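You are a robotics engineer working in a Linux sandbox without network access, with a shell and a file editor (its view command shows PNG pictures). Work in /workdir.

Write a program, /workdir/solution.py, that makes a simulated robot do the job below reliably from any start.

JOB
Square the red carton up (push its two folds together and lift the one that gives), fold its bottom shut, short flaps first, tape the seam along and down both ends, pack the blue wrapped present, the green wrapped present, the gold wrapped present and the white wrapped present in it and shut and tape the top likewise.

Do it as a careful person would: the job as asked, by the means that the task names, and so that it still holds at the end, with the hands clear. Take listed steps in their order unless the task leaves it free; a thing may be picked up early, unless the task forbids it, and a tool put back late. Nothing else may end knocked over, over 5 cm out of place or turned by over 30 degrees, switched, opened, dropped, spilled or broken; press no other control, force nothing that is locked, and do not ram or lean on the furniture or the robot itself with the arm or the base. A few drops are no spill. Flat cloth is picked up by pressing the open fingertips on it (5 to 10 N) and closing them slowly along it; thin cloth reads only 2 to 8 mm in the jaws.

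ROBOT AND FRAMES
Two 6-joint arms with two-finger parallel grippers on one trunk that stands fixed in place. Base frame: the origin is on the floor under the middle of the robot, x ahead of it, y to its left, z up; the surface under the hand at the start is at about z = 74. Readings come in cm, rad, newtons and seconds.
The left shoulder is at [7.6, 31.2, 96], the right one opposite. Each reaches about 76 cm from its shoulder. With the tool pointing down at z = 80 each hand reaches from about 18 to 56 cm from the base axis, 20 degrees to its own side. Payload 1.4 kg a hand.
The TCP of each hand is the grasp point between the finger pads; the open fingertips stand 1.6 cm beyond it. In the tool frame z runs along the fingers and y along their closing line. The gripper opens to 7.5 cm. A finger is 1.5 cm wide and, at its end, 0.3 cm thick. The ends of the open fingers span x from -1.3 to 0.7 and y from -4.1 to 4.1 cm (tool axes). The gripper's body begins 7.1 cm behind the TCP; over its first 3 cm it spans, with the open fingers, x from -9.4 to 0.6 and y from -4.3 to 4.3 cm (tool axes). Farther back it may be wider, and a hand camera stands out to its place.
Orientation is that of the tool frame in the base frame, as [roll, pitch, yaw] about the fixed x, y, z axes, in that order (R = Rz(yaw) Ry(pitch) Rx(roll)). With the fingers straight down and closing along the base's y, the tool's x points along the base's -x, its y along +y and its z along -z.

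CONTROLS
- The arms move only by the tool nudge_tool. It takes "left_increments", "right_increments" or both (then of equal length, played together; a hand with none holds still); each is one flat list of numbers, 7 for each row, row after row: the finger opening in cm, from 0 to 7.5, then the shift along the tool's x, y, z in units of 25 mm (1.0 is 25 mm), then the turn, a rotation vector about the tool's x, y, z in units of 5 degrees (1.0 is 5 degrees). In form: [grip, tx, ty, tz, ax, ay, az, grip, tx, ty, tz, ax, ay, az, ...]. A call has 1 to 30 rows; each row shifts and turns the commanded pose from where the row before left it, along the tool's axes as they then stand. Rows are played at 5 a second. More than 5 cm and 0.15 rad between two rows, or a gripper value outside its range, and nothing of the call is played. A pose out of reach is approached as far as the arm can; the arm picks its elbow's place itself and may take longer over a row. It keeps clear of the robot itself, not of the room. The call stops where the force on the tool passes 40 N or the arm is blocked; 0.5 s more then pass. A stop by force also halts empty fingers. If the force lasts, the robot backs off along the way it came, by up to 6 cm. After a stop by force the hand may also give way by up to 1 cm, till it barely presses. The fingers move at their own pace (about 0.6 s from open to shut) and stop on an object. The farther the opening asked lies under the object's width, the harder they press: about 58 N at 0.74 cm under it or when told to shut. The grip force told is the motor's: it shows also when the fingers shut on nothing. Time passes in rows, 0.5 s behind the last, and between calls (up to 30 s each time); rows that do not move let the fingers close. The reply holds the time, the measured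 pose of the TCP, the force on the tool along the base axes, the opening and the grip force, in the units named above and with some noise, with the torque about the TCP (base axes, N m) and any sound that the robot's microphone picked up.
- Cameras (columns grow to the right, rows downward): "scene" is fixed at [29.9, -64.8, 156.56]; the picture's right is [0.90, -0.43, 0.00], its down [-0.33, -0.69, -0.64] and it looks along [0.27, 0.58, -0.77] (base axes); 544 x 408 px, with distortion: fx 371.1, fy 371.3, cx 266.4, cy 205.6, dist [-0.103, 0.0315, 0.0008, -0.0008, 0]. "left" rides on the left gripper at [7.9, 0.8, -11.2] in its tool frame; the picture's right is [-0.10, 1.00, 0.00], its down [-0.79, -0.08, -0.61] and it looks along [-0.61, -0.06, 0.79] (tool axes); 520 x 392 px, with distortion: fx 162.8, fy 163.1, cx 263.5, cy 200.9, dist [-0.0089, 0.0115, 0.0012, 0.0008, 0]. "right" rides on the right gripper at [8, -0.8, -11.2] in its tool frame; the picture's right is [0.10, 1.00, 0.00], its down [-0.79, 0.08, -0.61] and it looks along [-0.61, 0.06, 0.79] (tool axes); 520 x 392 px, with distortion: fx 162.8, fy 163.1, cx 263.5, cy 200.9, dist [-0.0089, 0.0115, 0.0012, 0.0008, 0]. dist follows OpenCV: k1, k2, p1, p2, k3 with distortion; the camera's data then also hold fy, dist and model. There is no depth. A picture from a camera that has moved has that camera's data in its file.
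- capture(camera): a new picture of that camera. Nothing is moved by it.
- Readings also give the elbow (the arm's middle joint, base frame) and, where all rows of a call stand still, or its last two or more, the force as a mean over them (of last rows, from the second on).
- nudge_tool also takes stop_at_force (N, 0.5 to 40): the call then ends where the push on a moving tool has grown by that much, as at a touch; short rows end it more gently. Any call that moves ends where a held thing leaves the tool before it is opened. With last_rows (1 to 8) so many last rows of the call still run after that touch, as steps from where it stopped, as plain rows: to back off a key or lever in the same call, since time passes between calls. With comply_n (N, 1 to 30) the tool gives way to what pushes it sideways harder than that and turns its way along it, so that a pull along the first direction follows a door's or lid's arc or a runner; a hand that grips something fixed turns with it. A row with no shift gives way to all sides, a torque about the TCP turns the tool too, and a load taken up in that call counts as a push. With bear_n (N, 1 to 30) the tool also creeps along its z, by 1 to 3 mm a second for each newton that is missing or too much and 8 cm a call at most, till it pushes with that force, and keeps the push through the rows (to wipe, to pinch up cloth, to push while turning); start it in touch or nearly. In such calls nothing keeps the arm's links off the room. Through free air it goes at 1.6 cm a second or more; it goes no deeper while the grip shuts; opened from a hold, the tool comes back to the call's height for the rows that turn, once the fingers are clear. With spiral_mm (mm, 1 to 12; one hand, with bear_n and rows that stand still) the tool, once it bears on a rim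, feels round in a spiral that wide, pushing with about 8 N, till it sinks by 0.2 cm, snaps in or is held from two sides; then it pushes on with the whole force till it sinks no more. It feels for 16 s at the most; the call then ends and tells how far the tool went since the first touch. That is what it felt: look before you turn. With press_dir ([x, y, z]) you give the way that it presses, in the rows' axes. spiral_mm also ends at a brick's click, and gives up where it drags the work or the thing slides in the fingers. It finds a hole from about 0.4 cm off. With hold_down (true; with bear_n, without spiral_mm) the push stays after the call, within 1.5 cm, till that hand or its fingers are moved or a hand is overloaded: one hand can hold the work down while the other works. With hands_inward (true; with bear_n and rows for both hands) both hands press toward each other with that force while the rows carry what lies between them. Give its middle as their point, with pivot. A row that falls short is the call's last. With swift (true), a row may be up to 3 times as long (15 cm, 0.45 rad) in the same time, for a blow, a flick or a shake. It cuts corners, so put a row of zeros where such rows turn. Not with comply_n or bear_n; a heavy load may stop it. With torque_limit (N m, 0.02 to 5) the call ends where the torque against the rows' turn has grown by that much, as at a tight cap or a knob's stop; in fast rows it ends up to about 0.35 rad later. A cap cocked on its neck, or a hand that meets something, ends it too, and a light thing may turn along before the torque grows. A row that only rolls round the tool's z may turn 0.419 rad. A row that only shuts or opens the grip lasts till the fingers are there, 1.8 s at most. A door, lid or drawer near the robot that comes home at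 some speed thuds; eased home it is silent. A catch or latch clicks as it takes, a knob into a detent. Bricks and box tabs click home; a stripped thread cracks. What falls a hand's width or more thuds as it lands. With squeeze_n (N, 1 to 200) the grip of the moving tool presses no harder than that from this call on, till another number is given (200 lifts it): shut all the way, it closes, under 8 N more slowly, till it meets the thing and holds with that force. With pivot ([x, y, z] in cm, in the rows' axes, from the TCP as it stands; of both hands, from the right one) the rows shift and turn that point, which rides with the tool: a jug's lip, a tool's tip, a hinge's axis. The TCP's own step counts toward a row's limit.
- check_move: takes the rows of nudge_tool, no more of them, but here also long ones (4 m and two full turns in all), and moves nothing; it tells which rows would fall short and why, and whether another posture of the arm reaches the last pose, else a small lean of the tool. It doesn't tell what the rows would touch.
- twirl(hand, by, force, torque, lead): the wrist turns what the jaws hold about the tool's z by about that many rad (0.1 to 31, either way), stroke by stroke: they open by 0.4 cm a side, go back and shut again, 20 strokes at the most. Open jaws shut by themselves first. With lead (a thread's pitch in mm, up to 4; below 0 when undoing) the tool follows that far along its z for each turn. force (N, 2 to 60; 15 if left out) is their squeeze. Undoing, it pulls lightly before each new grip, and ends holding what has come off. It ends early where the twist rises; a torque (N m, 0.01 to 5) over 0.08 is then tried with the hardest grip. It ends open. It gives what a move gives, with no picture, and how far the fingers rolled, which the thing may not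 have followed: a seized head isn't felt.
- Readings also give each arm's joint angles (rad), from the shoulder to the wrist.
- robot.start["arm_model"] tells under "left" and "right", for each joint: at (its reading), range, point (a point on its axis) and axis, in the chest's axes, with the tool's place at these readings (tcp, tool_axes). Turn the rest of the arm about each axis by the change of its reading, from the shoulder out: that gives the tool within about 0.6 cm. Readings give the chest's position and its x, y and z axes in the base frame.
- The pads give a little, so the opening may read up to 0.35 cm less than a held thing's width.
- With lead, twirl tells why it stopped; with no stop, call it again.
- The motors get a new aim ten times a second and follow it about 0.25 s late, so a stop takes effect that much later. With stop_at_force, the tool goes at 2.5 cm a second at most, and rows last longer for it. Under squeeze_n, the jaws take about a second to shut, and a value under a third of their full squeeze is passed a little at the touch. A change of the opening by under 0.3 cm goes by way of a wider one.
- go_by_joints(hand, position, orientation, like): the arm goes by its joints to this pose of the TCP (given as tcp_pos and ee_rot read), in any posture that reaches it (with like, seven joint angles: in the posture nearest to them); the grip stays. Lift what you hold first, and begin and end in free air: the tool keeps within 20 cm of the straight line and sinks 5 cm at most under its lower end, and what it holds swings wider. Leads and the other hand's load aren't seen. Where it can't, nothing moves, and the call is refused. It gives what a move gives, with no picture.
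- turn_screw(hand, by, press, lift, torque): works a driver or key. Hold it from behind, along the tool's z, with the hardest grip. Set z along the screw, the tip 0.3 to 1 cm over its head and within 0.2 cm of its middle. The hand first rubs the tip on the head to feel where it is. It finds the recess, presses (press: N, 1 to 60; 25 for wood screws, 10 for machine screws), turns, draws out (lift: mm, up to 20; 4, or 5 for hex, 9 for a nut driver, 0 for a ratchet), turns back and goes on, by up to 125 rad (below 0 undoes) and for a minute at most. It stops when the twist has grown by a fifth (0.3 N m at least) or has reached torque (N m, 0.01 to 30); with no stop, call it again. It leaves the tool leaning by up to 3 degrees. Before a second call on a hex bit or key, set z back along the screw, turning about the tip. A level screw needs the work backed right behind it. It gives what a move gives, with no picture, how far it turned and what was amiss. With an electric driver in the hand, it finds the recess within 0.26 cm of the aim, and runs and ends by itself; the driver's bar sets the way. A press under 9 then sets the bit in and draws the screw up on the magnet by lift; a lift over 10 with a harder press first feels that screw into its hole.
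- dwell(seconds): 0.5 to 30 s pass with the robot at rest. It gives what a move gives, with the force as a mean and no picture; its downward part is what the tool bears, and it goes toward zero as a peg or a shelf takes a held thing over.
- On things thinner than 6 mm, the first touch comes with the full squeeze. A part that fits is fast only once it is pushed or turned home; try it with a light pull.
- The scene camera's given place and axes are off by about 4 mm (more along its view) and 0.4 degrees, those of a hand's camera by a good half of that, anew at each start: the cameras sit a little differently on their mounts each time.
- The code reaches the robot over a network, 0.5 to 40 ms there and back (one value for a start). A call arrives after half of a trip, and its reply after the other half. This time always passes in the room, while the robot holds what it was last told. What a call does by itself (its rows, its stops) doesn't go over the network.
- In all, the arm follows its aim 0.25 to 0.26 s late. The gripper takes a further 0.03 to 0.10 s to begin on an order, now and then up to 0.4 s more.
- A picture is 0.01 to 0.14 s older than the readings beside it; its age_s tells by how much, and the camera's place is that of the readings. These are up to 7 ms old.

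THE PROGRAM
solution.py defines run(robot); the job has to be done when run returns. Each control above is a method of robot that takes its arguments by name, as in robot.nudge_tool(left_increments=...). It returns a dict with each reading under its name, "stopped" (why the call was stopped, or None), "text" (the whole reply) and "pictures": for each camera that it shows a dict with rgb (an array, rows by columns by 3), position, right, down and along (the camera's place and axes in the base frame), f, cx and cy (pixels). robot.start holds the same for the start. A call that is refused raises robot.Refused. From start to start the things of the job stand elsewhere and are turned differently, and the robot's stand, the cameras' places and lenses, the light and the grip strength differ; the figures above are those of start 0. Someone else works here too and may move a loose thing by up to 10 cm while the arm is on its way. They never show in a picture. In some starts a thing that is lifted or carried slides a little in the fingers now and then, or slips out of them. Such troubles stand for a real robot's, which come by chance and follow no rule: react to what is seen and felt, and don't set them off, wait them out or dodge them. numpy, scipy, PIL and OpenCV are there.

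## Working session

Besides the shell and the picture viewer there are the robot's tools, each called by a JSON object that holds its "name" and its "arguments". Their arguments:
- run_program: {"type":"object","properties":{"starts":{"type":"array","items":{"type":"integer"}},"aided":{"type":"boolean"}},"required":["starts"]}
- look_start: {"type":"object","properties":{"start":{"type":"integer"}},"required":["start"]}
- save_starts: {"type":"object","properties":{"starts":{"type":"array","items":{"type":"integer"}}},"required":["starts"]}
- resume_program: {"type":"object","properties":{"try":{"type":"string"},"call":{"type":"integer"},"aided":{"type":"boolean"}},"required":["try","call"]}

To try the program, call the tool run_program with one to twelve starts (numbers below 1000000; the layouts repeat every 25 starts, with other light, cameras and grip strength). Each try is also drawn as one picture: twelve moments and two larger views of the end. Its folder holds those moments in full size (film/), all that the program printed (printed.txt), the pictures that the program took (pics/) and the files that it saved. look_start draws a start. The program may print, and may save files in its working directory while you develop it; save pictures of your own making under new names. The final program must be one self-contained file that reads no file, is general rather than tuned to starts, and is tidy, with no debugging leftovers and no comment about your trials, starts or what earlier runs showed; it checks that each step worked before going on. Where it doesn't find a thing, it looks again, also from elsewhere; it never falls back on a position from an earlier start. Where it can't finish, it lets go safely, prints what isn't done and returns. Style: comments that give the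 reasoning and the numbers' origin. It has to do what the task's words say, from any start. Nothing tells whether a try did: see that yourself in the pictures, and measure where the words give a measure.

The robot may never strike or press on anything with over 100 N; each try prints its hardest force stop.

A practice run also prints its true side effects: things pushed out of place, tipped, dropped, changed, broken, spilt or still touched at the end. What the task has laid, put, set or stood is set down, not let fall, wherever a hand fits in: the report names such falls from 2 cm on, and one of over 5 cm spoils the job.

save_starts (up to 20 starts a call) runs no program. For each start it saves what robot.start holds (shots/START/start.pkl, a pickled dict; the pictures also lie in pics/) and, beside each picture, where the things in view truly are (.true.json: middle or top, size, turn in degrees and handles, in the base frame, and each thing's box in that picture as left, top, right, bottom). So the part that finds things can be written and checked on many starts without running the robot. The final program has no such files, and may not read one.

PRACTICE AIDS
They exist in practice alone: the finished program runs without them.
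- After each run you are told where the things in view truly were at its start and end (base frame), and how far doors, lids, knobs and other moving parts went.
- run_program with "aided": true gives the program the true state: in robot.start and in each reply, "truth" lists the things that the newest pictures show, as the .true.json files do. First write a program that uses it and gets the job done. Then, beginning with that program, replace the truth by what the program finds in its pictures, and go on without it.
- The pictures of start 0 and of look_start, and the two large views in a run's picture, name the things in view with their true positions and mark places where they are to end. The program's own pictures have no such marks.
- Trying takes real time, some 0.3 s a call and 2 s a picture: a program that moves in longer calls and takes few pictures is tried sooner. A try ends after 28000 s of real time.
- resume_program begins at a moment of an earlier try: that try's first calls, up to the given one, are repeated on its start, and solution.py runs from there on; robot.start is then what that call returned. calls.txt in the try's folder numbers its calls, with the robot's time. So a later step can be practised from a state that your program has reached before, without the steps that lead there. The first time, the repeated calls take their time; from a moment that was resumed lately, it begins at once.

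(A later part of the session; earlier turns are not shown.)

```bash
cd /workdir && cat src/d_job.py
```

```text
# ---------------------------------------------------------------- what is known of the table

class Errors:
    """How far the cameras, and with them the hands, are off their readings: a Kalman filter over all looks.

    For each arm: the joints' zeros, their play, the camera's shift on its mount and the shift of the arm's base.
    For the fixed camera: its shift and turn, and what a single picture errs. Play and the like are new at each look.
    """
    HAND = np.r_[1, 1, 1, 2.5, 2.5, 2.5, .2, .2, .2, .5, .5, .5, [.25] * 3, [.3] * 3]
    DOUBT = np.r_[HAND, HAND, [.4] * 6, [.15] * 6]
    FIRST = dict(left=0, right=18, scene=36)

    def __init__(self):
        self.mean, self.covariance = np.zeros(len(self.DOUBT)), np.diag(self.DOUBT ** 2)

    def begin(self, view):
        """Sets a new picture's error as far as it is known."""
        first, own = self.FIRST[view.arm.name if view.arm else 'scene'], [np.eye(6)] * 2
        if view.arm:
            p, R, points, axes = forward(view.arm.side, inverse(view.arm.side, *view.arm.reading())[0])
            own = [np.vstack([np.radians(np.cross(axes, p - points)).T, axes.T])] * 2 + [np.eye(6, 3) @ R, np.eye(6, 3)]
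        view.depends = np.zeros((6, len(self.mean)))
        view.depends[:, first:first + sum(part.shape[1] for part in own)] = np.hstack(own)
        new = np.arange(6, 12) + first
        self.mean[new] = self.covariance[new] = self.covariance[:, new] = 0
        self.covariance[new, new] = self.DOUBT[new] ** 2
        view.error = view.depends @ self.mean

    def of(self, views):
        depends = np.vstack([view.depends for view in views])
        return depends @ self.mean, depends @ self.covariance @ depends.T

    def learn(self, views, errors, arms):
        """Takes on what a fit has found."""
        mean, covariance = self.of(views)
        gain = self.covariance @ np.vstack([view.depends for view in views]).T @ np.linalg.inv(covariance)
        self.mean = self.mean + gain @ (errors[0] - mean)
        self.covariance = self.covariance - gain @ (covariance - errors[1]) @ gain.T
        for view in views:
            view.error = view.depends @ self.mean
        for arm in arms:
            own = self.mean[self.FIRST[arm.name]:]
            arm.correct(np.radians(own[:6] + own[6:12]), own[15:18])


class Job(Bot):
    """The robot and what its pictures have shown of the things."""

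    def __init__(self, robot):
        super().__init__(robot)
        self.carton, self.errors = None, Errors()
        self.guesses = []                 # how else the carton may stand, since it was last seen
        self.places = {}                  # x, y and yaw of the presents, the gun and the leaflet
        self.front = self.side = None     # x of the table's front edge and y of its left one
        self.work = None                  # x, y and yaw of the carton while it is folded, taped and packed
        self.home = None                  # where the gun belongs

    def spot(self, pose, height=0):
        return X * col(pose[0]) + Y * col(pose[1]) + Z * (self.table + height)

    def expect(self, carton):
        self.carton, self.things['carton'] = carton, [carton.bounds()]

    def note(self, name, pose):
        """Notes where a thing lies, and the boxes that cover it."""
        foot, axes = self.spot(pose), rot(Z, pose[2])
        if name == 'leaflet':
            lean, face = np.degrees(np.arctan2(LEAFLET[0] / 2, LEAFLET[2])), LEAFLET * [.5, 0, 1]
            boxes = [Box(foot + axes @ (face / 2 + 3 * X), axes @ rot(Y, lean), [6 * cos(lean), LEAFLET[1], norm(face) + 2])]
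        elif name == 'gun':
            up = GUN_HALF * Z
            parts = [(X + up, 0, 2 * HANDLE), (ROLL + up, 0, [10, 10, 5.8]), (ROLL + up, 45, [10, 10, 5.8]),
                     (mix(ROLL, ROLLER, .7) + up, azimuth(ROLLER - ROLL), [10, 3, 5.8])]
            boxes = [Box(foot + axes @ middle, axes @ rot(Z, yaw), size) for middle, yaw, size in parts]
        else:
            size = PRESENTS[name][0]
            boxes = [Box(foot + size[2] / 2 * Z, axes, size)]
        self.places[name], self.things[name] = np.array(pose), boxes

    def view(self, arm=None):
        """A picture from a hand's camera, or else the fixed one, without the parts that the robot hides."""
        name = arm.name if arm else 'scene'
        reply = self.robot.capture(camera=name)
        self.state = {**self.state, **reply}
        view = View(reply['pictures'][name], arm.reading()[0] if arm else None)
        if arm:
            p, R = arm.reading()
            half = arm.gap() / 2
            for s in (1, -1):
                finger = [(x, s * (half + y), z) for z, xs, ys in ((1.6, (-1.3, .7), (0, .35)), (-7.1, (-9.4, .7), (0, 2.9)))
                          for x in xs for y in ys]
                view.hide(p + finger @ R.T, 3)
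            view.hide(p + grid((-9.4, .8), (-4.8, 4.8), (-7, -10.3)) @ R.T, 3)
            view.hide(p + np.vstack([grid((-4.4, -.3), (-4, 4), (-9, -15.5))]) @ R.T, 3)
            view.cover(p + arm.held[:, :3] @ R.T, arm.held[:, 3] + 1.2)
            view.arm = arm
        self.errors.begin(view)
        for other in (self.left, self.right):
            centres, radii = other.balls(inverse(other.side, *other.pose())[0], other.gap())
            if other is not arm:
                view.cover(centres, radii + 1.5)
        return view

    def hide_things(self, view, ignore=()):
        for name in self.places:
            if name != 'leaflet' and name not in ignore:
                for box in self.things.get(name, ()):
                    view.hide(box.corners(), 4)

    def match(self, views, guesses, doubt):
        """Fits the carton to pictures, from each guess and then from farther off, as it may have been moved."""
        borders = [view.border(view.carton_mask()) for view in views]
        best = (-1,)
        for stray in (0, 0, 3, 3, 6, 6, 6, 9, 9, 9, 9, 9):
            for guess in guesses:
                start = guess.numbers + stray * np.r_[self.random.normal(0, [.7, .7, 2]), np.zeros(9)]
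                numbers, share, errors = fit(lambda n: carton_solid(n, guess.stance, self.table), start, doubt,
                                             views, borders, self.errors.of(views), reach=14 if best[0] < 0 else 30)
                if share > best[0]:
                    best, likeliest = (share, Carton(numbers, guess.stance, self.table), errors), guess
                if share > .72:
                    return best
            if best[0] > .6:
                guesses = [likeliest]
            doubt = np.maximum(doubt, np.r_[5, 5, 15, np.zeros(9)])
        return best

    def look(self, *arms, shift=2., rack=3.):
        """Finds the carton anew, and with it how far these hands are from their readings. Returns the views."""
        views = [self.view(arm) for arm in (None, *arms)]
        for view in views:
            self.hide_things(view)
        ajar = (self.carton.upper > 0) & (self.carton.upper < 90)
        doubt = np.r_[shift, shift, 3 * shift, rack, 8 * ajar, np.zeros(4)]
        share, carton, errors = self.match(views, [self.carton, *self.guesses], doubt)
        if share < .5:
            raise Trouble('the carton is not as expected')
        self.expect(carton)
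        self.guesses = []
        self.errors.learn(views, errors, (self.left, self.right))
        return views

    def overlook(self, *arms):
        """Takes these hands, or both, out of the way, to where their cameras see the whole table."""
        places = {self.right: ([32, -38, 106], aim(8, 64)), self.left: ([32, 14, 106], aim(-18, 64))}
        for arm in arms or sorted(places, key=lambda arm: -arm.p[2]):
            self.travel(arm, np.array(places[arm][0], float), places[arm][1], 0)

    def park(self, arm):
        """Takes a hand to its own side, so that the other has the whole table."""
        self.travel(arm, np.array([27., arm.side * 42, 104]), aim(20 * arm.side, 64), 0)

    def take_up(self, goals):
        """Takes both hands to their goals (point, axes, opening). If the second is in the first one's way, it makes room."""
        first, second = goals
        try:
            self.travel(first, *goals[first])
        except Trouble:
            self.park(second)
            self.travel(first, *goals[first])
        self.travel(second, *goals[second])

    def hover(self, arm, x):
        """Takes the fingertips to x, pointing down as steeply as the arm can, for a look at what lies below."""
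        dips = grid(range(66, 25, -5))
        heading = .7 * arm.bearing(x)
        dip = self.choose(arm, dips, lambda dip: [(x, aim(heading, dip))], 0, cost=-dips[:, 0] / 40)[0]
        self.travel(arm, x, aim(heading, dip), 0)

    def grasp(self, arm, name, width, **options):
        arm.move(grip=0, **options)
        note(self, 'took', name, 'gap %.2f' % arm.gap(), f1(self.places[name]), gun_truth(self) if name == 'gun' else present_truth(self, name))
        if abs(arm.gap() - width) > .6:
            raise Trouble('the hand missed the %s' % called(name))
        arm.taken = name, arm.aimed(), arm.R
        del self.things[name]

    def release(self, arm, gap):
        """Opens the hand once what it holds bears on the ground."""
        arm.carry()
        arm.move(force=-1.5 * Z, step=.3)
        arm.taken = None
        arm.move(grip=gap, squeeze_n=200)

    def set_down(self, arm, pose, x, R):
        """Sets what the hand holds on the table at this pose; x and R are the hand's for it."""
        name = arm.taken[0]
        self.travel(arm, x + 5 * Z, R)
        self.move({arm: [(x + 1.5 * Z, R), (x + .4 * Z, R)]}, 1)
        self.release(arm, min(OPEN, arm.gap() + 4))
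        self.note(name, pose)
        arm.shift(6.5 * Z, step=1.5)

    def until_still(self, name='carton'):
        """Repeats an approach that ends with a look, till the thing lies where the hand was aimed. Someone may move it."""
        for _ in range(4):
            before = self.carton.numbers[:3] if name == 'carton' else self.places[name]
            yield
            change = (self.carton.numbers[:3] if name == 'carton' else self.places[name]) - before
            if norm(change[:2]) < 2.5 and abs(wrap(change[2], 180)) < 10:
                return
        raise Trouble('the %s does not lie still' % called(name))

    def find(self, name, views, near=None):
        """Looks for a present or the gun, all over the table or near a place. Tells whether it was found."""
        gun = name == 'gun'
        yaws = np.arange(-90, 90, 9) if gun else np.arange(0, 180, 20)
        if near is None:
            poses = grid(np.arange(self.front + 2, 76, 1 + gun), np.arange(-80, -10, 2) if gun else np.arange(-30, 42), yaws)
        else:
            poses = grid(np.arange(-13, 14) + near[0], np.arange(-13, 14) + near[1], yaws)
        for view in views:
            for box in self.things['carton'] + self.things['leaflet']:
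                view.hide(box.corners())
        found = [locate([view], gun_marks() if gun else present_marks(name), poses, self.table) for view in views]
        pose, score = max(found, key=lambda one: one[1])
        if score > (.5 if gun else .22):
            self.note(name, pose)
        return score > (.5 if gun else .22)

    def spy(self, name, arm):
        """Finds a present or the gun anew, from where the hand is, or else from other places."""
        if self.find(name, [self.view(arm)], self.places[name]):
            return
        last = self.places[name]
        for x, y in ((last[0] - 8, last[1]), (34, last[1] + 12), (34, last[1] - 12), (48, last[1] / 2)):
            self.hover(arm, np.array([min(x, 50), y, self.table + 28]))
            if self.find(name, [self.view(arm), self.view()]):
                return
        raise Trouble('the %s is not to be found' % called(name))


def flat_carton(job, views):
    """Finds the flat carton. Its slits, 16 cm from one fold and 22 from the other, tell which way round it lies."""
    guesses = []
    for view in views[1:]:
        red = view.on_level(np.argwhere(view.carton_mask())[:, ::-1], job.table + 1)
        if len(red) > 500:
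            middle, (a, b), yaw = cv2.minAreaRect(red[:, :2].astype(np.float32))
            guesses.append(Carton([*middle, wrap(yaw + 90 * (b > a) + 90, 180) - 90, 2] + [0] * 8, ON_LONG_WALL, job.table))
    doubt = np.r_[5, 5, 20, np.zeros(9)]
    share, carton, errors = job.match(views, guesses, doubt) if guesses else (0, None, None)
    if share < .6:
        raise Trouble('the flat carton is not to be seen')

    def slit(along):
        spots = grid(along + np.arange(-1.4, 1.5, .2), np.r_[-12:-5.5:.5, 6:12.5:.5], [0]) @ rot(Z, carton.yaw).T
        depth = 0
        for view, error in zip(views, errors[0].reshape(-1, 6)):
            pixels = view.project(job.spot(carton.numbers, 1.2) + spots, error)
            light = view.read(view.light * view.open, pixels).reshape(15, -1)
            depth += ((1 - light.min(0) / (np.median(light, 0) + 1)) * light.all(0)).sum()
        return depth

    if slit(LONG - SHORT) > slit(SHORT - LONG):
        _, carton, errors = job.match(views, [carton.changed(carton.numbers[:3] + [0, 0, 180])], doubt)
    job.expect(carton)
    job.errors.learn(views, errors, (job.left, job.right))


def survey(job):
    """Finds the carton, the presents, the gun, the leaflet and the table's edges."""
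    left, right = job.left, job.right
    job.things = {'unseen': [Box([50, -20, job.table], np.eye(3), [60, 140, 24])]}
    job.overlook()
    views = [job.view(arm) for arm in (None, left, right)]
    flat_carton(job, views)
    job.note('leaflet', locate(views, leaflet_marks(), grid(range(50, 96), range(-54, 10, 3), range(-36, 37, 3)), job.table)[0])
    for view in views:
        view.hide(job.carton.bounds().corners(), 3)
    x, y = job.carton.centre[:2]
    job.front = x - 6 - table_edge(views[1:], grid([x - 6], np.arange(-30, 36) + y, [job.table]), -X)
    # Closer looks, and from other places as long as something is missing.
    missing, seen = ['gun', *PRESENTS], {left: [views[1]], right: [views[2]]}
    for x, aside in ((41, 0), (50, 12), (30, 10), (48, -6), (40, 20), (30, -8)):
        for arm, y, names in ((right, -50 - aside / 2, ['gun']), (left, 4 + aside, list(PRESENTS))):
            if set(names) & set(missing):
                job.hover(arm, np.array([x, y, job.table + 26]))
                seen[arm].append(job.look(arm, shift=.2, rack=0)[1])
                missing = [name for name in missing if name not in names or not job.find(name, seen[arm])]
    if missing:
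        raise Trouble('not found: ' + ', '.join(missing))
    del job.things['unseen']
    for view in seen[left]:
        job.hide_things(view)
    side = max(job.places[name][1] for name in PRESENTS)
    job.side = side = side + table_edge(seen[left], grid(np.arange(4, 48) + job.front, [side], [job.table]), Y)
    # Beside the table stands a sideboard, a hand's width higher and with tall things on it; to the right is a wall.
    job.things['room'] = [Box([70, side + 23, job.table], np.eye(3), [60, 40, 18]),
                          Box([75, side + 37, job.table], np.eye(3), [50, 40, 64]),
                          Box([50, side - 125, job.table], np.eye(3), [140, 40, 200])]
    # Here both arms reach all round the carton, and the gun gets behind it, with room to spare.
    job.work, job.home = np.array([max(41.5, job.front + 10), np.clip(side - 32, -16, -13), -35]), job.places['gun']
```

```bash
cd /workdir && cat src/e_square.py
```

```text
# ---------------------------------------------------------------- squaring up
FOLD = LONG + SHORT                       # from the middle of the flat carton to a fold
FLAT = np.array([FOLD + .2, WALLS[0] + FLAP])
SPRING = 42                               # the tube springs back by this much, once it was held bent for 10 s


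def footprint_room(job, poses, half, ignore=()):
    """How far a rectangle on the table, at each of these poses, keeps from the things."""
    rim = np.vstack([grid(np.linspace(-1, 1, 13), (-1, 1), [0]), grid((-1, 1), np.linspace(-1, 1, 9), [0])]) * [*half, 0]
    turns, middles = rot(Z, poses[:, 2]), job.spot(poses.T, 2)[:, None]
    room = np.full(len(poses), 20.)
    for box in job.boxes(('carton', *ignore)):
        inside = abs((box.centre - middles) @ turns)[:, 0, :2] - half
        room = np.minimum(room, np.minimum(box.distance(middles + rim @ np.swapaxes(turns, 1, 2)).min(1), inside.max(1) + 20 * (inside.max(1) > 0)))
    return room


def at_fold(job, arm, pose, along, lean, angles):
    """A hand's fingertips at its fold, as the right fold rises about the crease 16 cm from it.

    The fingers slope by 40 degrees: upright ones would load the wrist too much at the 13 N that start the creases.
    """
    e, t = az(pose[2]), az(pose[2] + 90)
    R = frame(arm.side * e * np.tan(np.radians(40)) - Z + t * col(lean), -t)
    middle = job.spot(pose, BOARD) + t * col(along)
    if arm is job.left:
        return [(middle - (FOLD + .25 + 1.2) * e, R)]
    return [(middle + (LONG - SHORT) * e + (2 * SHORT + .5 + 1.2 * (a == 0)) * (e * cos(a) + Z * sin(a)), R) for a in angles]


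FOLD_HOLDS = grid((-3.5, -2, 0, 2, 3.5), (.15, .35))
FOLD_COST = .03 * abs(FOLD_HOLDS[:, 0] + 1) + .5 * FOLD_HOLDS[:, 1]


def squaring_score(job, poses):
    """How well the flat carton could be squared at each of these poses."""
    score = np.minimum(footprint_room(job, poses, FLAT) + .6, (poses[:, 0] - 9 - job.front) / 2)
    alive = score > 0
    for arm in (job.left, job.right):
        ways = at_fold(job, arm, poses[alive].T[..., None], *FOLD_HOLDS.T, (0, 60, 130))
        rating = job.rate(arm, [(x + Z * .6, R) for x, R in ways], .4, ('carton', 'arm'), .6)
        score[alive] = np.minimum(score[alive], (rating - FOLD_COST + FOLD_COST.min()).max(1))
    # The squared tube is then clamped from both sides, which suits the arms best straight ahead of them.
    tube = job.spot(poses.T) - SHORT * az(poses[:, 2])
    return score - (np.maximum(abs(tube[:, :2] - [42, -10]) - [5, 6], 0) / 10).sum(1) - np.maximum(abs(wrap(poses[:, 2] + 92)) - 12, 0) / 25


def drag_way(job):
    """Poses by which the flat carton gets to a good place for squaring, clear of the things."""
    now = job.carton.numbers[:3]
    axes = [np.arange(-12, 13) * 1.5, np.arange(-16, 17) * 1.5, wrap(-90 - now[2]) // 12 * 6 + np.arange(-20, 21) * 6]
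    poses, shape = now + grid(*axes), [len(axis) for axis in axes]
    room = np.minimum(footprint_room(job, poses, FLAT), poses[:, 0] - 6 - job.front)
    toll = (1 + 4 * np.maximum(2 - room, 0) ** 2).reshape(shape)
    cost = np.where((poses == now).all(1), 0, np.inf).reshape(shape)
    steps = generate_binary_structure(3, 3)
    for _ in range(60):
        for around, length in ((generate_binary_structure(3, 1), 1), (generate_binary_structure(3, 2), 1.4), (steps, 1.7)):
            cost = np.minimum(cost, minimum_filter(cost, footprint=around, mode='nearest') + length * toll)
    good = np.nonzero((room > 0) & (abs(wrap(poses[:, 2] + 90)) < 32))[0]
    merit = squaring_score(job, poses[good]) - .006 * cost.ravel()[good]
    way = [np.array(np.unravel_index(good[merit.argmax()], shape))]
    while cost[tuple(way[0])] > 0:
        moves = grid(*[(-1, 0, 1)] * 3).astype(int)
        near = np.clip(way[0] + moves, 0, np.array(shape) - 1)
        way.insert(0, near[np.argmin(cost[tuple(near.T)] + np.where(moves.any(1), .99 * norm(moves), 1e9) * toll[tuple(way[0])])])
    return poses[np.ravel_multi_index(np.array(way).T, shape)]


def drag(job, way):
    """Drags the flat carton under two fingertips. Only steep ones grip it better than the table does."""
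    spots = grid(np.linspace(-16, 16, 9), (-10, -5, 0, 5, 10))
    options = np.array([(*spot, heading, dip) for spot in spots for heading in (-30, 0, 30) for dip in (62, 70, 80)])

    def track(arm, u, v, heading, dip):
        points = [job.spot(pose, 1.1) + az(pose[2]) * col(u) + az(pose[2] + 90) * col(v) for pose in way]
        return [(x, aim(arm.bearing(x) + heading, dip)) for x in points]

    merits = []
    for arm in (job.left, job.right):
        poses = track(arm, *options.T)
        rating = job.rate(arm, [(x + Z, R) for x, R in poses[::3] + poses[-1:]], 0, ('carton', 'arm'), 1)
        merits.append((np.minimum(rating, .5) + options[:, 3] / 60 - abs(options[:, 2]) / 600).reshape(len(spots), -1))
    # The farther apart, the better they turn it; the left one has to stay left of the other, and the middle between.
    ends = [np.array([x for x, _ in track(job.left, *spots.T, 0, 90)])[k] for k in (0, -1)]
    apart = np.minimum(*[norm(x[:, None] - x) * ((x[:, None] - x)[..., 1] > 8) for x in ends])
    pairs = np.minimum(merits[0].max(1)[:, None], merits[1].max(1)) + np.minimum(apart, 28) / 25 - norm(spots[:, None] + spots) / 60
    for best in np.argsort(-pairs.ravel()):
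        tracks = {arm: track(arm, *options.reshape(len(spots), -1, 4)[k, merit[k].argmax()])
                  for arm, merit, k in zip((job.left, job.right), merits, np.unravel_index(best, pairs.shape))}
        if job.apart(*tracks.values(), 0) > 4:
            break
    job.take_up({arm: (poses[0][0] + 4 * Z, poses[0][1], 0) for arm, poses in tracks.items()})
    job.move({arm: [Aim(*poses[0], force=-Z), Aim(force=-3.5 * Z)] for arm, poses in tracks.items()}, 1)
    # The soft arms would trail by over 1 cm, so they lead with the table's friction.
    job.move({arm: [Aim(x, R, force=1.5 * (x - before) / max(norm(x - before), .7) - 3.5 * Z)
                    for (before, _), (x, R) in zip(poses, poses[1:])] for arm, poses in tracks.items()}, .8)
    job.move({arm: [Aim(arm.point()), Aim(arm.point() + 12 * Z, aim(arm.bearing(arm.p), 52))] for arm in tracks}, 2)
    job.expect(job.carton.changed(way[-1]))
    job.look(job.left, job.right, shift=4, rack=0)


def lay_out(job):
    """Drags the flat carton to where both hands get at its folds, unless it lies well."""
    for _ in range(8):
        now = squaring_score(job, job.carton.numbers[None, :3])[0]
        if now > .6:
            return
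        way = drag_way(job)
        if squaring_score(job, way[-1:])[0] < now + .25:
            return
        drag(job, way[:9])


def racked(carton):
    """The lying tube as it may be after a mishap: from flat to bent past square, with its lower wall in place."""
    return [carton.changed(carton.numbers[:3] + SHORT * (cos(rack) - cos(carton.rack)) * az(carton.yaw), rack) for rack in (2, 30, 60, 90, 115)]


def raise_fold(job):
    """Pushes the folds together and lifts the right one, till the tube stands square."""
    left, right = job.left, job.right
    holds, gaps = {}, {left: 0, right: .75}          # the right fold nests in the slot between the fingertips
    for _ in job.until_still():
        lay_out(job)
        for arm in gaps:
            holds[arm] = job.choose(arm, FOLD_HOLDS, lambda *hold: [(x + .6 * Z, R) for x, R in at_fold(
                job, arm, job.carton.numbers, *hold, (0, 60, 130))], .4, ('carton', 'arm'), FOLD_COST, .6)
        job.take_up({arm: (x + 8 * Z, R, gaps[arm]) for arm in gaps for x, R in at_fold(job, arm, job.carton.numbers, *holds[arm], [0])})
        job.look(left, right, shift=.5, rack=0)
    e, job.guesses = az(job.carton.yaw), racked(job.carton)
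    starts = {arm: at_fold(job, arm, job.carton.numbers, *holds[arm], [0])[0] for arm in gaps}
    job.move({arm: [Aim(x + 1.5 * Z, R)] for arm, (x, R) in starts.items()}, 1.5)
    job.move({arm: [Aim(x, force=-2 * Z)] for arm, (x, R) in starts.items()}, .6)
    job.move({arm: [Aim(arm.point() + 1.2 * arm.side * e, force=arm.side * e - Z)] for arm in gaps}, .2)

    def push(force, x, step=1.):
        if not job.move({left: [Aim(force=force * e - 3 * Z)], right: [Aim(x, force=-force * e)]}, step):
            raise Trouble('the folds do not give')

    job.move({left: [Aim(force=7 * e - 3 * Z)], right: [Aim(force=-7 * e - Z)]}, .5)
    fold = right.point()
    hinge = fold - (2 * SHORT + .4) * e
    for force in range(7, 23, 3):
        push(force, fold + 2.5 * Z, .5)
        if (fold - right.point()) @ e > 2.2:
            raise Trouble('the fingers slipped off the fold')
        if (right.point() - fold)[2] > 1.9:
            break

    def arc(angle, out=0.):
        return hinge + (2 * SHORT + out) * (e * cos(angle) + Z * sin(angle))

    for angle, force in ((20, 9), (30, 6), (45, 4), (60, 3), (70, 3)):
        push(force, arc(angle, .3))
        if norm(right.point() - hinge) < 2 * SHORT - 2.5:
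            raise Trouble('the fingers slipped off the fold')
    # The jaws now straddle the rising corner and press it down, which pins the tube while the left hand leaves.
    inward = right.R[:, 2]
    right.move(arc(75) + inward, grip=3, force=3 * inward, step=.4)
    right.move(arc(88) + inward, force=-2 * e - 5 * Z, step=1)
    job.move({left: [Aim(left.aimed() - 2 * e + 6 * Z), Aim(left.aimed() - 10 * e + 16 * Z)]}, 2)
    job.expect(job.carton.changed([*(hinge - LONG * e)[:2], job.carton.yaw], 90))


def corner(job, angle, depth):
    """Fingertips astride the lying tube's upper right corner, with its right wall at this angle to the table."""
    carton, e = job.carton, az(job.carton.yaw)
    hinge = carton.centre + (LONG - SHORT * cos(carton.rack)) * e - SHORT * sin(carton.rack) * Z
    R = frame(-e * np.tan(np.radians(40)) - Z + .15 * az(carton.yaw + 90), -az(carton.yaw + 90))
    return hinge + 2 * SHORT * (e * cos(angle) + Z * sin(angle)) + depth * R[:, 2], R


def bend(job, last):
    """Bends the tube to this angle, holds it so, and lets go."""
    arm = job.right
    for _ in range(3):
        carton, e = job.carton, az(job.carton.yaw)
        sense = np.sign(last - carton.rack)
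        # A push along the wall pins the tube to the table; should it slide all the same, the picture tells.
        job.move({arm: [Aim(*corner(job, angle, 1), force=2.5 * sense * (Z * cos(angle) - e * sin(angle)) - 7 * (e * cos(angle) + Z * sin(angle)))
                        for angle in np.linspace(carton.rack, last, 5)[1:]]}, 1)
        job.expect(carton.changed(carton.numbers[:3] + SHORT * (cos(last) - cos(carton.rack)) * e, last))
        job.guesses = racked(job.carton)
        job.look(job.left, rack=6)
        if sense * (last - job.carton.rack) < 4:
            break
    job.wait(10)
    carton = job.carton
    rest = carton.rack - sense * SPRING
    job.move({arm: [corner(job, angle, depth) for angle, depth in (
        (mix(carton.rack, rest, .35), .5), (mix(carton.rack, rest, .7), .5), (rest, .5), (rest - 8 * sense, -1), (rest - 12 * sense, -4), (rest - 12 * sense, -9))]}, 1)
    job.expect(carton.changed(carton.numbers[:3] + SHORT * (cos(rest) - cos(carton.rack)) * e, rest))


def square(job):
    """Opens the flat carton to a tube, and bends that past square so that it springs back to square."""
    arm = job.right
    if job.carton.rack < 20:
        raise_fold(job)
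    elif abs(job.carton.rack - 90) < 6:
        return
    else:
        for _ in job.until_still():
            job.travel(arm, *corner(job, job.carton.rack, -6), 3)
            job.look(arm, shift=.7)
        arm.move(*corner(job, job.carton.rack, -1), step=1)
        arm.move(*corner(job, job.carton.rack, 1), force=-4 * Z, step=.5)
    bend(job, 90 + SPRING if job.carton.rack <= 90 else 90 - SPRING + 8)
    job.overlook()
    job.guesses = racked(job.carton)
    job.look(job.left, arm, rack=15)
    if abs(job.carton.rack - 90) > 9:
        raise Trouble('the carton did not stay square')


# ---------------------------------------------------------------- turning and swivelling

def turn_over(job, axis, stance, goal, raised=0):
    """Clamps the carton between the open fingertips of both hands and turns it about one of its own axes to this stance."""
    hands, gap, force = (job.left, job.right), 6, 8
    angle = rotvec(stance @ job.carton.stance.T) @ axis
    half = (LONG if axis is X else SHORT) + BOARD

    def stage(t):
        """The carton on its way. It is lifted by just 2 cm, so that it could not fall far."""
        u = np.clip((t - .12) / .76, 0, 1)
        now = job.carton.numbers[:3]
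        return job.carton.changed(mix(now, goal, u), stance=rot(axis, angle * u) @ job.carton.stance), u, min(2, 17 * t, 17 - 17 * t)

    def clamp(arm, t, bearing, first, last, face, back=0):
        carton, u, lift = stage(t)
        leftwards = rot(Z, carton.yaw) @ axis
        leftwards = leftwards * np.sign(leftwards[1])
        # The fingers lean off the clamp's axis in a direction that turns with the carton.
        swing = bearing + angle * u * (rot(Z, carton.yaw) @ axis @ leftwards)
        lean, slope = rot(leftwards, swing) @ np.cross(leftwards, Z), mix(first, last, u)
        z = -arm.side * leftwards * col(cos(slope)) + lean * col(sin(slope))
        middle = carton.centre + lift * Z + rot(rot(Z, carton.yaw) @ axis, angle * (u - 1)) @ Z * raised
        return middle + arm.side * leftwards * (half + .3 + back), frame(z, lean * col(face)), -arm.side * leftwards

    ways, options = {}, grid(range(-90, 200, 10), range(6, 37, 6), range(6, 37, 6), (1, -1))
    for _ in job.until_still():
        for arm in hands:
            ways[arm] = job.choose(arm, options, lambda *way: [clamp(arm, t, *way, back) for t, back in (
                (0, 3), (0, 0), (.12, 0), (.3, 0), (.5, 0), (.7, 0), (.88, 0), (1, 0), (1, 4))], gap, ('carton', 'arm'), (options[:, 1:3] > 30).sum(1) / 5, 1.5)
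        job.take_up({arm: (*clamp(arm, 0, *ways[arm], 4)[:2], gap) for arm in hands})
        job.look(*hands, shift=.7)

    def go(stages, step):
        aims = {arm: [] for arm in hands}
        for arm in hands:
            for t, back, push in stages:
                x, R, inward = clamp(arm, t, *ways[arm], back)
                aims[arm].append(Aim(x - .3 * Z * (t == 1), R, gap, push * inward))
        if not job.move(aims, step):
            raise Trouble('the hands were stopped while turning the carton')

    job.guesses = [job.carton, stage(1)[0]]
    go([(0, 2, 0)], 1.5)
    go([(0, 0, 0), (0, 0, 2), (0, 0, force)], .5)
    go([(t, 0, force) for t in np.linspace(.12, .88, 11)], 1.3)
    go([(1, 0, force), (1, 0, 0), (1, 1.5, 0), (1, 4, 0)], .7)
    job.expect(stage(1)[0])
    job.look(*hands)
    if not np.allclose(job.carton.stance, stance):
        raise Trouble('the carton did not turn')


def swivel(job, goal, *senses):
    """Pinches a standing long flap and slides the carton to the goal, in the given sense or the one that suits the arm."""
    arm = job.right

    def pinch(t, along, lean, face, side, sense, above=0):
        start = job.carton.numbers[:3]
        yaw = start[2] + t * sense * ((goal[2] - start[2]) * sense % 180)
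        z = -Z * col(cos(lean)) - az(yaw) * col(sin(lean))
        point = job.spot(mix(start, goal, t), job.carton.rim[2] - job.table + FLAP - 2.2 + above)
        return point + az(yaw) * col(along) + (SHORT + BOARD / 2) * az(yaw + 90 * side), frame(z, np.cross(az(yaw + 90 * face), z))

    options = grid((-6, -3, 0, 3, 6), range(-60, 61, 10), (1, -1), (1, -1), senses or (1, -1))
    job.overlook(job.left)
    for _ in job.until_still():
        hold = job.choose(arm, options, lambda *hold: [pinch(t, *hold, above) for t, above in (
            (0, 6), (0, 0), (.25, 0), (.5, 0), (.75, 0), (1, 0), (1, 6))], 5, ('carton',), abs(options) @ [.02, .002, 0, 0, 0] + (goal[2] - job.carton.yaw) * options[:, 4] % 180 / 900)
        job.travel(arm, *pinch(0, *hold, 6), 5)
        job.look(arm, shift=.7)
    arm.move(*pinch(0, *hold, 3))
    arm.move(*pinch(0, *hold), step=1)
    arm.move(grip=0)
    job.move({arm: [pinch(t, *hold) for t in np.linspace(.1, 1, 10)]}, 1.5)
    arm.move(grip=4)
    arm.move(*pinch(1, *hold, 7), step=1.5)
    job.expect(job.carton.changed(goal))
    job.look(arm)
```

```bash
cd /workdir && cat src/f_shut.py src/g_tape.py
```

```text
# ---------------------------------------------------------------- folding the flaps
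RIGHT, FAR, LEFT, NEAR = range(4)
SET = .59                                 # the share of a bend that a crease keeps, after it was held for 25 s
MOMENTS = 36, 27                          # N cm that bend a long and a short crease


class Flap:
    """An upper flap of the standing carton. Its angle counts from upright, inwards."""

    def __init__(self, carton, which):
        self.out = az(carton.yaw + 90 * which - 90)
        self.hinge = carton.centre + WALLS[which % 2] * Z + self.out * ((SHORT, LONG)[which % 2] + BOARD / 2)

    def along(self, angle):
        return Z * col(cos(angle)) - self.out * col(sin(angle))

    def at(self, angle, radius, off=0):
        return self.hinge + self.along(angle) * col(radius) + self.along(angle - 90) * col(off)

    def polar(self, x, off):
        inward, up = (self.hinge - x) @ self.out, (x - self.hinge)[2]
        radius = np.hypot(inward, up)
        return np.degrees(np.arctan2(inward, up) + off / radius), radius


def set_flap(job, which, angle):
    upper = job.carton.upper.copy()
    upper[which] = angle
    job.expect(job.carton.changed(upper=upper))


class Push:
    """One hand's way of folding a flap with its fingertips."""

    def __init__(self, job, arm, which, last):
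        self.job, self.arm, self.which, self.last = job, arm, which, last
        self.first = job.carton.upper[which]
        self.moment = MOMENTS[which % 2]
        # Two fingertips side by side keep the near wall from turning, which would shear the carton.
        self.gap = OPEN if which == NEAR else 0
        options = grid([0] if which == NEAR else range(40, 91, 10), range(15, 51, 5), range(30, 76, 5))
        wish = {RIGHT: (70, 20, 35), FAR: (80, 30, 60), LEFT: (70, 20, 35), NEAR: (0, 20, 55)}[which]
        boards = job.carton.boards()
        job.things['carton'] = boards[:4 + which] + boards[5 + which:]
        self.way = job.choose(arm, options, lambda *way: [self.ready(way)] + [
            self.touch(t, way=way) for t in np.linspace(0, 1 if which % 2 else .7, 5)],
            self.gap, ('arm',), abs(options - wish) @ [.004, .01, .005], 1.5)
        job.expect(job.carton)

    def angle(self, t):
        return self.first + (self.last - self.first) * t

    def touch(self, t, off=.5, way=None):
        heading, low, steep = self.way if way is None else way
        carton, angle = self.job.carton, self.angle(t)
        x = Flap(carton, self.which).at(angle, mix(6.6, 5.4, (angle - 45) / 45), off)
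        if self.which == FAR:
            # Fingers that reach over from the side meet this flap's edge first, 3 cm short of their tips.
            x = x + 1.5 * az(carton.yaw + 90) + Flap(carton, FAR).along(angle - 90) * mix(1.2, 0, angle / 50)
        return x, aim(carton.yaw - self.arm.side * heading, mix(low, steep, t))

    def ready(self, way=None):
        x, R = self.touch(0, 2.5, way)
        return x + Z * (4 if self.which == FAR else 0), R

    def aim(self, t):
        flap, angle = Flap(self.job.carton, self.which), self.angle(t)
        x, R = self.touch(t)
        # A push towards the hinge as well presses the carton onto the table.
        force = flap.along(angle + 90) * self.moment / flap.polar(x, 0)[1] - 1.5 * flap.along(angle) * cos(min(angle, 90))
        return Aim(x, R, force=force * mix(.3, 1, (angle - self.first) / 15))

    def behind(self, t):
        """By how much the flap lags. Also learns how stiff its crease is."""
        flap, angle = Flap(self.job.carton, self.which), self.angle(t)
        got, radius = flap.polar(self.arm.point(), (self.touch(t)[0] - flap.hinge) @ flap.along(angle - 90))
        log('      %s th %.0f got %.0f r %.1f M %.0f/%.0f' % (self.arm.name[0], angle, got, radius, self.moment, self.arm.pushing() @ flap.along(got + 90) * radius))
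        if radius < 3:
            raise Trouble('the fingers slid down the flap')
        if angle > self.first + 12:
            self.moment = np.clip(self.arm.pushing() @ flap.along(got + 90) * radius + .3 * (angle - got),
                                  .85 * MOMENTS[self.which % 2], 60)
        return angle - got


def push_flaps(job, flaps, last):
    """Folds two opposite flaps to this angle and lets go. Each hand holds the light carton against the other's push."""
    for _ in job.until_still():
        pushes = [Push(job, arm, which, last) for arm, which in zip((job.right, job.left), flaps)]
        job.take_up({push.arm: (*push.ready(), push.gap) for push in pushes})
        job.look(job.left, job.right, shift=.7)
    job.move({push.arm: [push.ready(), push.touch(0, 2)] for push in pushes}, 1.5)
    before = 0
    for t in np.r_[0, np.linspace(.14, 1, int(last / 22) + 1)]:
        for _ in range(3):
            job.move({push.arm: [push.aim((before + t) / 2), push.aim(t)] for push in pushes}, .7)
            before = t
            lags = [push.behind(t) for push in pushes]
            note(job)
            if (max(lags) if t == 1 else np.mean(lags)) < 6:
                break
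        if np.mean(lags) > 10:
            raise Trouble('a flap does not fold')
    job.wait(25)
    job.move({push.arm: [push.touch(.8, .8), push.touch(.6, 1.5), push.touch(.45, 2)] for push in pushes}, 1)
    for push in pushes:
        set_flap(job, push.which, SET * last)


def lock_short_flaps(job, bias):
    """Folds the left flap while the right hand's fingertips hold one short flap each. Tells whether it went.

    The short flaps spring back by 15 degrees from shut, and a long flap would jam against their edges.
    """
    left, right, last = job.left, job.right, 66

    def press(heading, dip, above):
        return job.carton.at(bias, -.8, above), aim(job.carton.yaw + heading, dip)

    def pinch(dip, angle, back=0):
        # On the flap's near end and in its plane: a pinch bends it without pushing the carton away.
        R = rot(az(job.carton.yaw), angle) @ aim(job.carton.yaw, dip)
        return Flap(job.carton, LEFT).at(angle, 5.9) + (2.1 - LONG) * az(job.carton.yaw) - back * R[..., 2], R

    options, dips = grid((76, 82, 88), range(50, 71, 4)), grid(range(12, 37, 3))
    for _ in job.until_still():
        # Too steep a hand would come down on the right flap's edge.
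        first, job.things['carton'] = job.carton.upper[LEFT], [job.carton.boards()[4 + RIGHT]]
        dip = job.choose(left, dips, lambda dip: [pinch(dip, first, 6), pinch(dip, last - 12), pinch(dip, last), pinch(dip, SET * last, 6)],
                         1, ('arm',), dips[:, 0] / 200)[0]
        job.things['carton'] = job.carton.boards()
        way = job.choose(right, options, lambda *way: [press(*way, 4), press(*way, 7)], OPEN, ('arm',), abs(options - [85, 54]) @ [.01, .01])
        job.take_up({left: (*pinch(dip, first, 6), 4), right: (*press(*way, 5), OPEN)})
        job.look(left, right, shift=.7)
    first, miss, along = job.carton.upper[LEFT], O, az(job.carton.yaw)
    job.move({right: [press(*way, 4)], left: [pinch(dip, first, 4)]}, 1)
    # The arms come to rest some millimetres off their aim, and here 6 mm are all there is to spare.
    for above, force in ((3.2, 0), (2.6, 0), (-.7, 3)):
        miss = miss + .7 * (right.point() - press(*way, 0)[0]) @ along * along
        right.move(press(*way, above)[0] - miss, force=-force * Z, step=.6)
    note(job, 'pressed', f1(right.point() - press(*way, -.7)[0]))
    left.move(*pinch(dip, first), step=1)
    left.move(grip=0)
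    for angles in ((10, 20), (30,), (42, 54, last)):
        job.move({left: [Aim(*pinch(dip, angle), force=-2 * Z) for angle in angles]}, 1)
        note(job, 'pinch', angles[-1], f1(left.point() - left.aimed()), f1(rotvec(left.pose()[1] @ left.R.T)))
        # A jammed flap levers the carton up, and the hand with it.
        jammed = (left.point() - left.aimed())[2] > 1.2
        if jammed:
            break
    if jammed:
        left.move(*pinch(dip, 0), step=1)
    else:
        job.wait(10)
        left.move(*pinch(dip, SET * last), step=1)
        for which, angle in ((LEFT, SET * last), (FAR, 85), (NEAR, 85)):
            set_flap(job, which, angle)
    left.move(grip=3)
    left.shift(-6 * left.R[:, 2], step=1.5)
    right.move(right.aimed() - 3 * right.R[:, 2], step=1)
    right.move(*press(*way, 8))
    return not jammed


def shut(job):
    """Folds the upper flaps, the short ones first. The long ones are left standing like a roof."""
    push_flaps(job, (FAR, NEAR), 127)
    if not any(lock_short_flaps(job, bias) for bias in (0, 0, .6, -.6, 1.1, -1.1)):
        raise Trouble('the left flap jams on the short ones')
    push_flaps(job, (RIGHT, LEFT), 92)
    job.look(job.left, job.right, shift=.7)
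    if min(job.carton.upper[[LEFT, RIGHT]]) < 38:
        raise Trouble('the long flaps sprang open')


# ---------------------------------------------------------------- taping
GUN_BALLS = np.array([(-4, 0, 0, 2), (0, 0, 0, 2), (4, 0, 0, 2), (*ROLL, 5.7), (19, -1.5, 0, 2), (*ROLLER, 1.25)])
GUN_WEIGHT = 4.4
# A hold is the side of the camera (1 towards the roller) and the lean of the fingers. The gun can be fetched only with
# the camera towards the handle's end. Held so, its way along the seam is longer than the arm's, so it is regripped.
TAPING = 1, 15


def on_handle(job, pose, face, lean, above=0):
    """The right hand on the gun's handle, close to the roll, where the gun's weight twists it least."""
    ahead = az(pose[2])
    R = frame(ahead * col(sin(lean)) - Z * col(cos(lean)), face * ahead)
    return job.spot(pose, GUN_HALF - .3 + above) + 4.5 * ahead + R @ TIP, R


def gun_in_hand(job, hold):
    """The middle of the handle and the gun's axes, in tool axes."""
    x, R = on_handle(job, O, *hold)
    return (job.spot(O, GUN_HALF) - x) @ R + TIP, R.T


def fetching(job, *poses):
    """The hold for taking the gun from, or to, these poses."""
    leans = grid(range(15, 46, 5))
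    return -1, job.choose(job.right, leans, lambda lean: [on_handle(job, pose, -1, lean, above) for pose in poses for above in (0, 6)],
                          6, ('gun', 'arm'), leans[:, 0] / 100, .5)[0]


def take_gun(job, hold):
    arm, tilts = job.right, grid(range(0, 31, 5))
    for _ in job.until_still('gun'):
        def over(tilt):
            return on_handle(job, job.places['gun'], hold[0], hold[1] + tilt, 12)

        job.travel(arm, *over(*job.choose(arm, tilts, lambda tilt: [over(tilt)], 6, cost=tilts[:, 0] / 100)), 6)
        job.spy('gun', arm)
    job.travel(arm, *on_handle(job, job.places['gun'], *hold, 6), 6)
    for above in (3.5, 0):
        arm.move(*on_handle(job, job.places['gun'], *hold, above), step=1)
    job.grasp(arm, 'gun', 2 * HANDLE[1])
    middle, axes = gun_in_hand(job, hold)
    arm.carry(np.c_[middle + GUN_BALLS[:, :3] @ axes.T, GUN_BALLS[:, 3]], (GUN_WEIGHT, middle + axes @ (10 * X)))
    arm.shift(5 * Z, step=1)


def lay_gun(job, pose, hold):
    job.set_down(job.right, pose, *on_handle(job, pose, *hold))


def gun_stand(job, hold):
    """A free place on the table where the gun lies across the arm's way, and can be held from either side."""
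    arm, poses = job.right, grid(np.arange(job.front + 3, 58, 2), np.arange(-72, -24, 2), range(-130, 131, 10))
    balls = job.spot(poses.T, GUN_HALF)[:, None] + GUN_BALLS[:, :3] @ np.swapaxes(rot(Z, poses[:, 2]), 1, 2)
    room = [balls[..., 0] - job.front, balls[..., 1] - job.side + 97, norm(balls[..., :2] - job.work[:2]) - 20]
    room = (np.min(room + [box.distance(balls) for box in job.boxes(('gun',))], 0) - GUN_BALLS[:, 3]).min(1)
    poses, room = poses[room > 0], room[room > 0]
    return job.choose(arm, poses, lambda *pose: [on_handle(job, pose, *one, above) for one in (hold, TAPING) for above in (0, 8)],
                      6, ('gun', 'arm'), np.maximum(1 - room / 5, 0) + norm(poses - job.home) / 400, .5)


class Roller:
    """The gun's roller on its way over the carton, from the far wall to the near one."""

    def __init__(self, job):
        self.job, self.arm, self.aside = job, job.right, 0
        middle, self.axes = gun_in_hand(job, TAPING)
        self.arm.at = middle + self.axes @ ROLLER

    def pose(self, along, above, slope):
        """The gun stands in the seam's plane, with its handle rising towards the robot by this slope."""
        carton = self.job.carton
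        return carton.at(along, self.aside, above), rot(Z, carton.yaw) @ rot(Y, slope) @ rot(X, 90) @ self.axes.T

    def go(self, along, above, slope, ahead=0, down=0, step=.6):
        """Returns where the roller has got to, along the seam and above the rim."""
        carton = self.job.carton
        if not self.arm.move(*self.pose(along, above, slope), force=ahead * az(carton.yaw) - down * Z, step=step):
            raise Trouble('the gun was stopped')
        got = (self.arm.point() - carton.rim) @ rot(Z, carton.yaw)
        self.aside = np.clip(self.aside - .6 * got[1], -1.5, 1.5)
        log(self.job.robot.n, 'aim %.1f %.1f g%.0f' % (along, above, slope), 'at', f1(got), 'F', f1(self.arm.pushing() @ rot(Z, carton.yaw)), roller_truth(self.job))
        return got[0], got[2]


def flatten(job):
    """Presses the roof flat with one fingertip on each flap, and holds the carton so."""
    arm = job.left

    def press(heading, dip, above, gap=None, force=0):
        z = aim(job.carton.yaw + heading, dip)[..., 2]
        return Aim(job.carton.at(-7.5, 0, above), frame(z, np.cross(az(job.carton.yaw + 90 + .7 * heading), z)), gap, -force * Z)

    options = grid(range(-40, 1, 10), range(52, 71, 2))
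    for _ in job.until_still():
        heading, dip = job.choose(arm, options, lambda heading, dip: [press(heading, dip - 6, 9), press(heading, dip, .4, force=16)],
                                  OPEN, ('carton', 'arm'), abs(options[:, 0] + 25) / 100 + options[:, 1] / 30)
        job.travel(arm, *press(heading, dip - 6, 9)[:2], OPEN)
        job.look(arm, shift=.7)
    ridge = 4.3 / np.tan(np.radians(min(job.carton.upper[[LEFT, RIGHT]])))
    for step in (press(heading, dip - 6, ridge + 2), press(heading, dip - 4, ridge, force=1), press(heading, dip - 2, .6 * ridge, force=6),
                 press(heading, dip, .6, 5, 12), press(heading, dip, .4, force=16)):
        if not job.move({arm: [step]}, 1):
            raise Trouble('the left hand was stopped on the roof')
        note(job, 'flatten', f1((arm.point() - job.carton.rim) @ rot(Z, job.carton.yaw)), f1(arm.pushing()))
    if (arm.point() - job.carton.rim)[2] > 1.5:
        raise Trouble('the flaps do not go down')
    job.expect(job.carton.changed(upper=[90] * 4))
    job.look(arm, shift=.7)


def hold_aside(job):
    """Moves the left hand from the seam to the carton's left side, out of the gun's way."""
    arm, carton = job.left, job.carton
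    ahead = az(carton.yaw)

    def press(along, heading, dip, above, force=O):
        return Aim(carton.at(along, 6.3, above), aim(carton.yaw + heading, dip), 0, force)

    arm.move(force=O, step=1)
    job.move({arm: [Aim(arm.aimed() + 4 * Z), Aim(arm.aimed() + 5 * Z + 6 * az(carton.yaw + 90), grip=0)]}, 1.5)
    job.things['lane'] = [Box(carton.at(-10, 0, 18), rot(Z, carton.yaw), [52, 2 * GUN_HALF, 32])]
    options = grid((-5, -2, 1), range(-80, -29, 10), range(46, 67, 4))
    way = job.choose(arm, options, lambda *way: [press(*way, 4), press(*way, .4, -14 * Z - 2.5 * ahead)], 0, ('carton', 'arm'), room=1)
    del job.things['lane']
    job.travel(arm, *press(*way, 4)[:2], 0)
    if not job.move({arm: [press(*way, .5, -Z), press(*way, .4, -14 * Z)]}, 1):
        raise Trouble('the left hand was stopped on the carton')


def run_tape(job):
    """Lays one strip up the far wall, along the seam and down the near wall. It sticks where the roller bears 4 N or more."""
    roller, wall = Roller(job), LONG + BOARD + GUN_BALLS[-1, 3]
    # At this slope the gun's neck clears the carton's edge, and the right wrist the left one.
    steep = 74
    job.travel(job.right, *roller.pose(wall + 3, 9, steep))
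    flatten(job)
    roller.go(wall + 2.2, 2, steep, step=1.5)
    roller.go(wall + 2.2, -5, steep, step=1)
    s, z = roller.go(wall, -5, steep, -1.5)
    job.heard = ''
    for above, push in ((-5, 3.5), (-5, 5.5), (-3.8, 5.5), (-2.6, 5.5), (-1.4, 5.5), (-1, 2.5)):
        s, z = roller.go(s, above, steep, -push)
    if 'rip' not in job.heard:
        raise Trouble('the tape does not stick to the far wall')
    # Round the edges it goes lightly, or the soft arm would jump.
    far = s
    for above in np.arange(-.4, 3.5, .4):
        s, z = roller.go(far, above, steep, -2)
        if s < far - 1.2:
            break
    top = roller.go(s, 1.2, steep, 0, 3)[1]
    for along in (s, 9, 7.5, 6):
        top = roller.go(along, top, steep, -.7, 6)[1]
    # The tape now holds the flaps down.
    hold_aside(job)
    for along in np.arange(3.5, -9.1, -2.5):
        top = roller.go(along, top, 60 + 1.8 * along, -.7, 6, 1)[1]
    for along in np.arange(-9.8, -15, -.5):
        s, z = roller.go(along, top, 42, 0, 2.5)
        if z < top - 1.2:
            break
    else:
        raise Trouble('the roller did not find the near edge')
    s, z = roller.go(-wall, -1.7, 42, 2, .5)
    job.left.move(force=-14 * Z - 2.5 * az(job.carton.yaw), step=1)
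    # Tipped on at the end, the gun brings its blade down on the tape.
    job.heard = ''
    for above, slope, push in [(-1.9, 42, 4)] + [(above, 42, 5.5) for above in (-1.9, -2.8, -3.7, -4.6, -5.4)] + [
            (-5.4, slope, 3) for slope in range(46, 71, 4)]:
        roller.go(s, above, slope, push, slope == 42)
        if 'snap' in job.heard:
            break
    else:
        raise Trouble('the tape was not cut')
    roller.go(s - 3, above + .4, slope, step=1)
    roller.go(s - 4, 5, slope, step=2)
    job.right.at = TIP
    job.left.move(force=O, step=1)
    job.left.shift(6 * Z + 8 * az(job.carton.yaw + 90), step=2)


def check_tape(job):
    """Looks at the seam and at the near wall. The tape is brown, so much less red than the carton."""
    job.overlook()
    views = job.look(job.left, job.right)
    for spots, facing, where in ((job.carton.at(np.arange(-10, 11), 0, BOARD), Z, 'along the seam'),
                                 (job.carton.at(-LONG - BOARD, 0, -np.arange(1, 3.1, .5)), -az(job.carton.yaw), 'down the end')):
        seen, brown = 0, 0
        for view in views:
            pixels = view.project(spots)
            shown = view.read(view.open, pixels) & (unit(view.place - spots) @ facing > .25)
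            seen, brown = seen + shown.sum(), brown + (shown & (view.read(view.red, pixels) < .8)).sum()
        log('   tape', where, brown, seen)
        if brown < .75 * seen:
            raise Trouble('the tape does not run ' + where)


def turn_gun(job):
    hold = fetching(job, job.places['gun'])
    stand = gun_stand(job, hold)
    take_gun(job, hold)
    lay_gun(job, stand, hold)


def tape(job):
    take_gun(job, TAPING)
    run_tape(job)
    lay_gun(job, job.places['gun'], TAPING)
    check_tape(job)


def return_gun(job):
    hold = fetching(job, job.places['gun'], job.home)
    take_gun(job, hold)
    lay_gun(job, job.home, hold)
```

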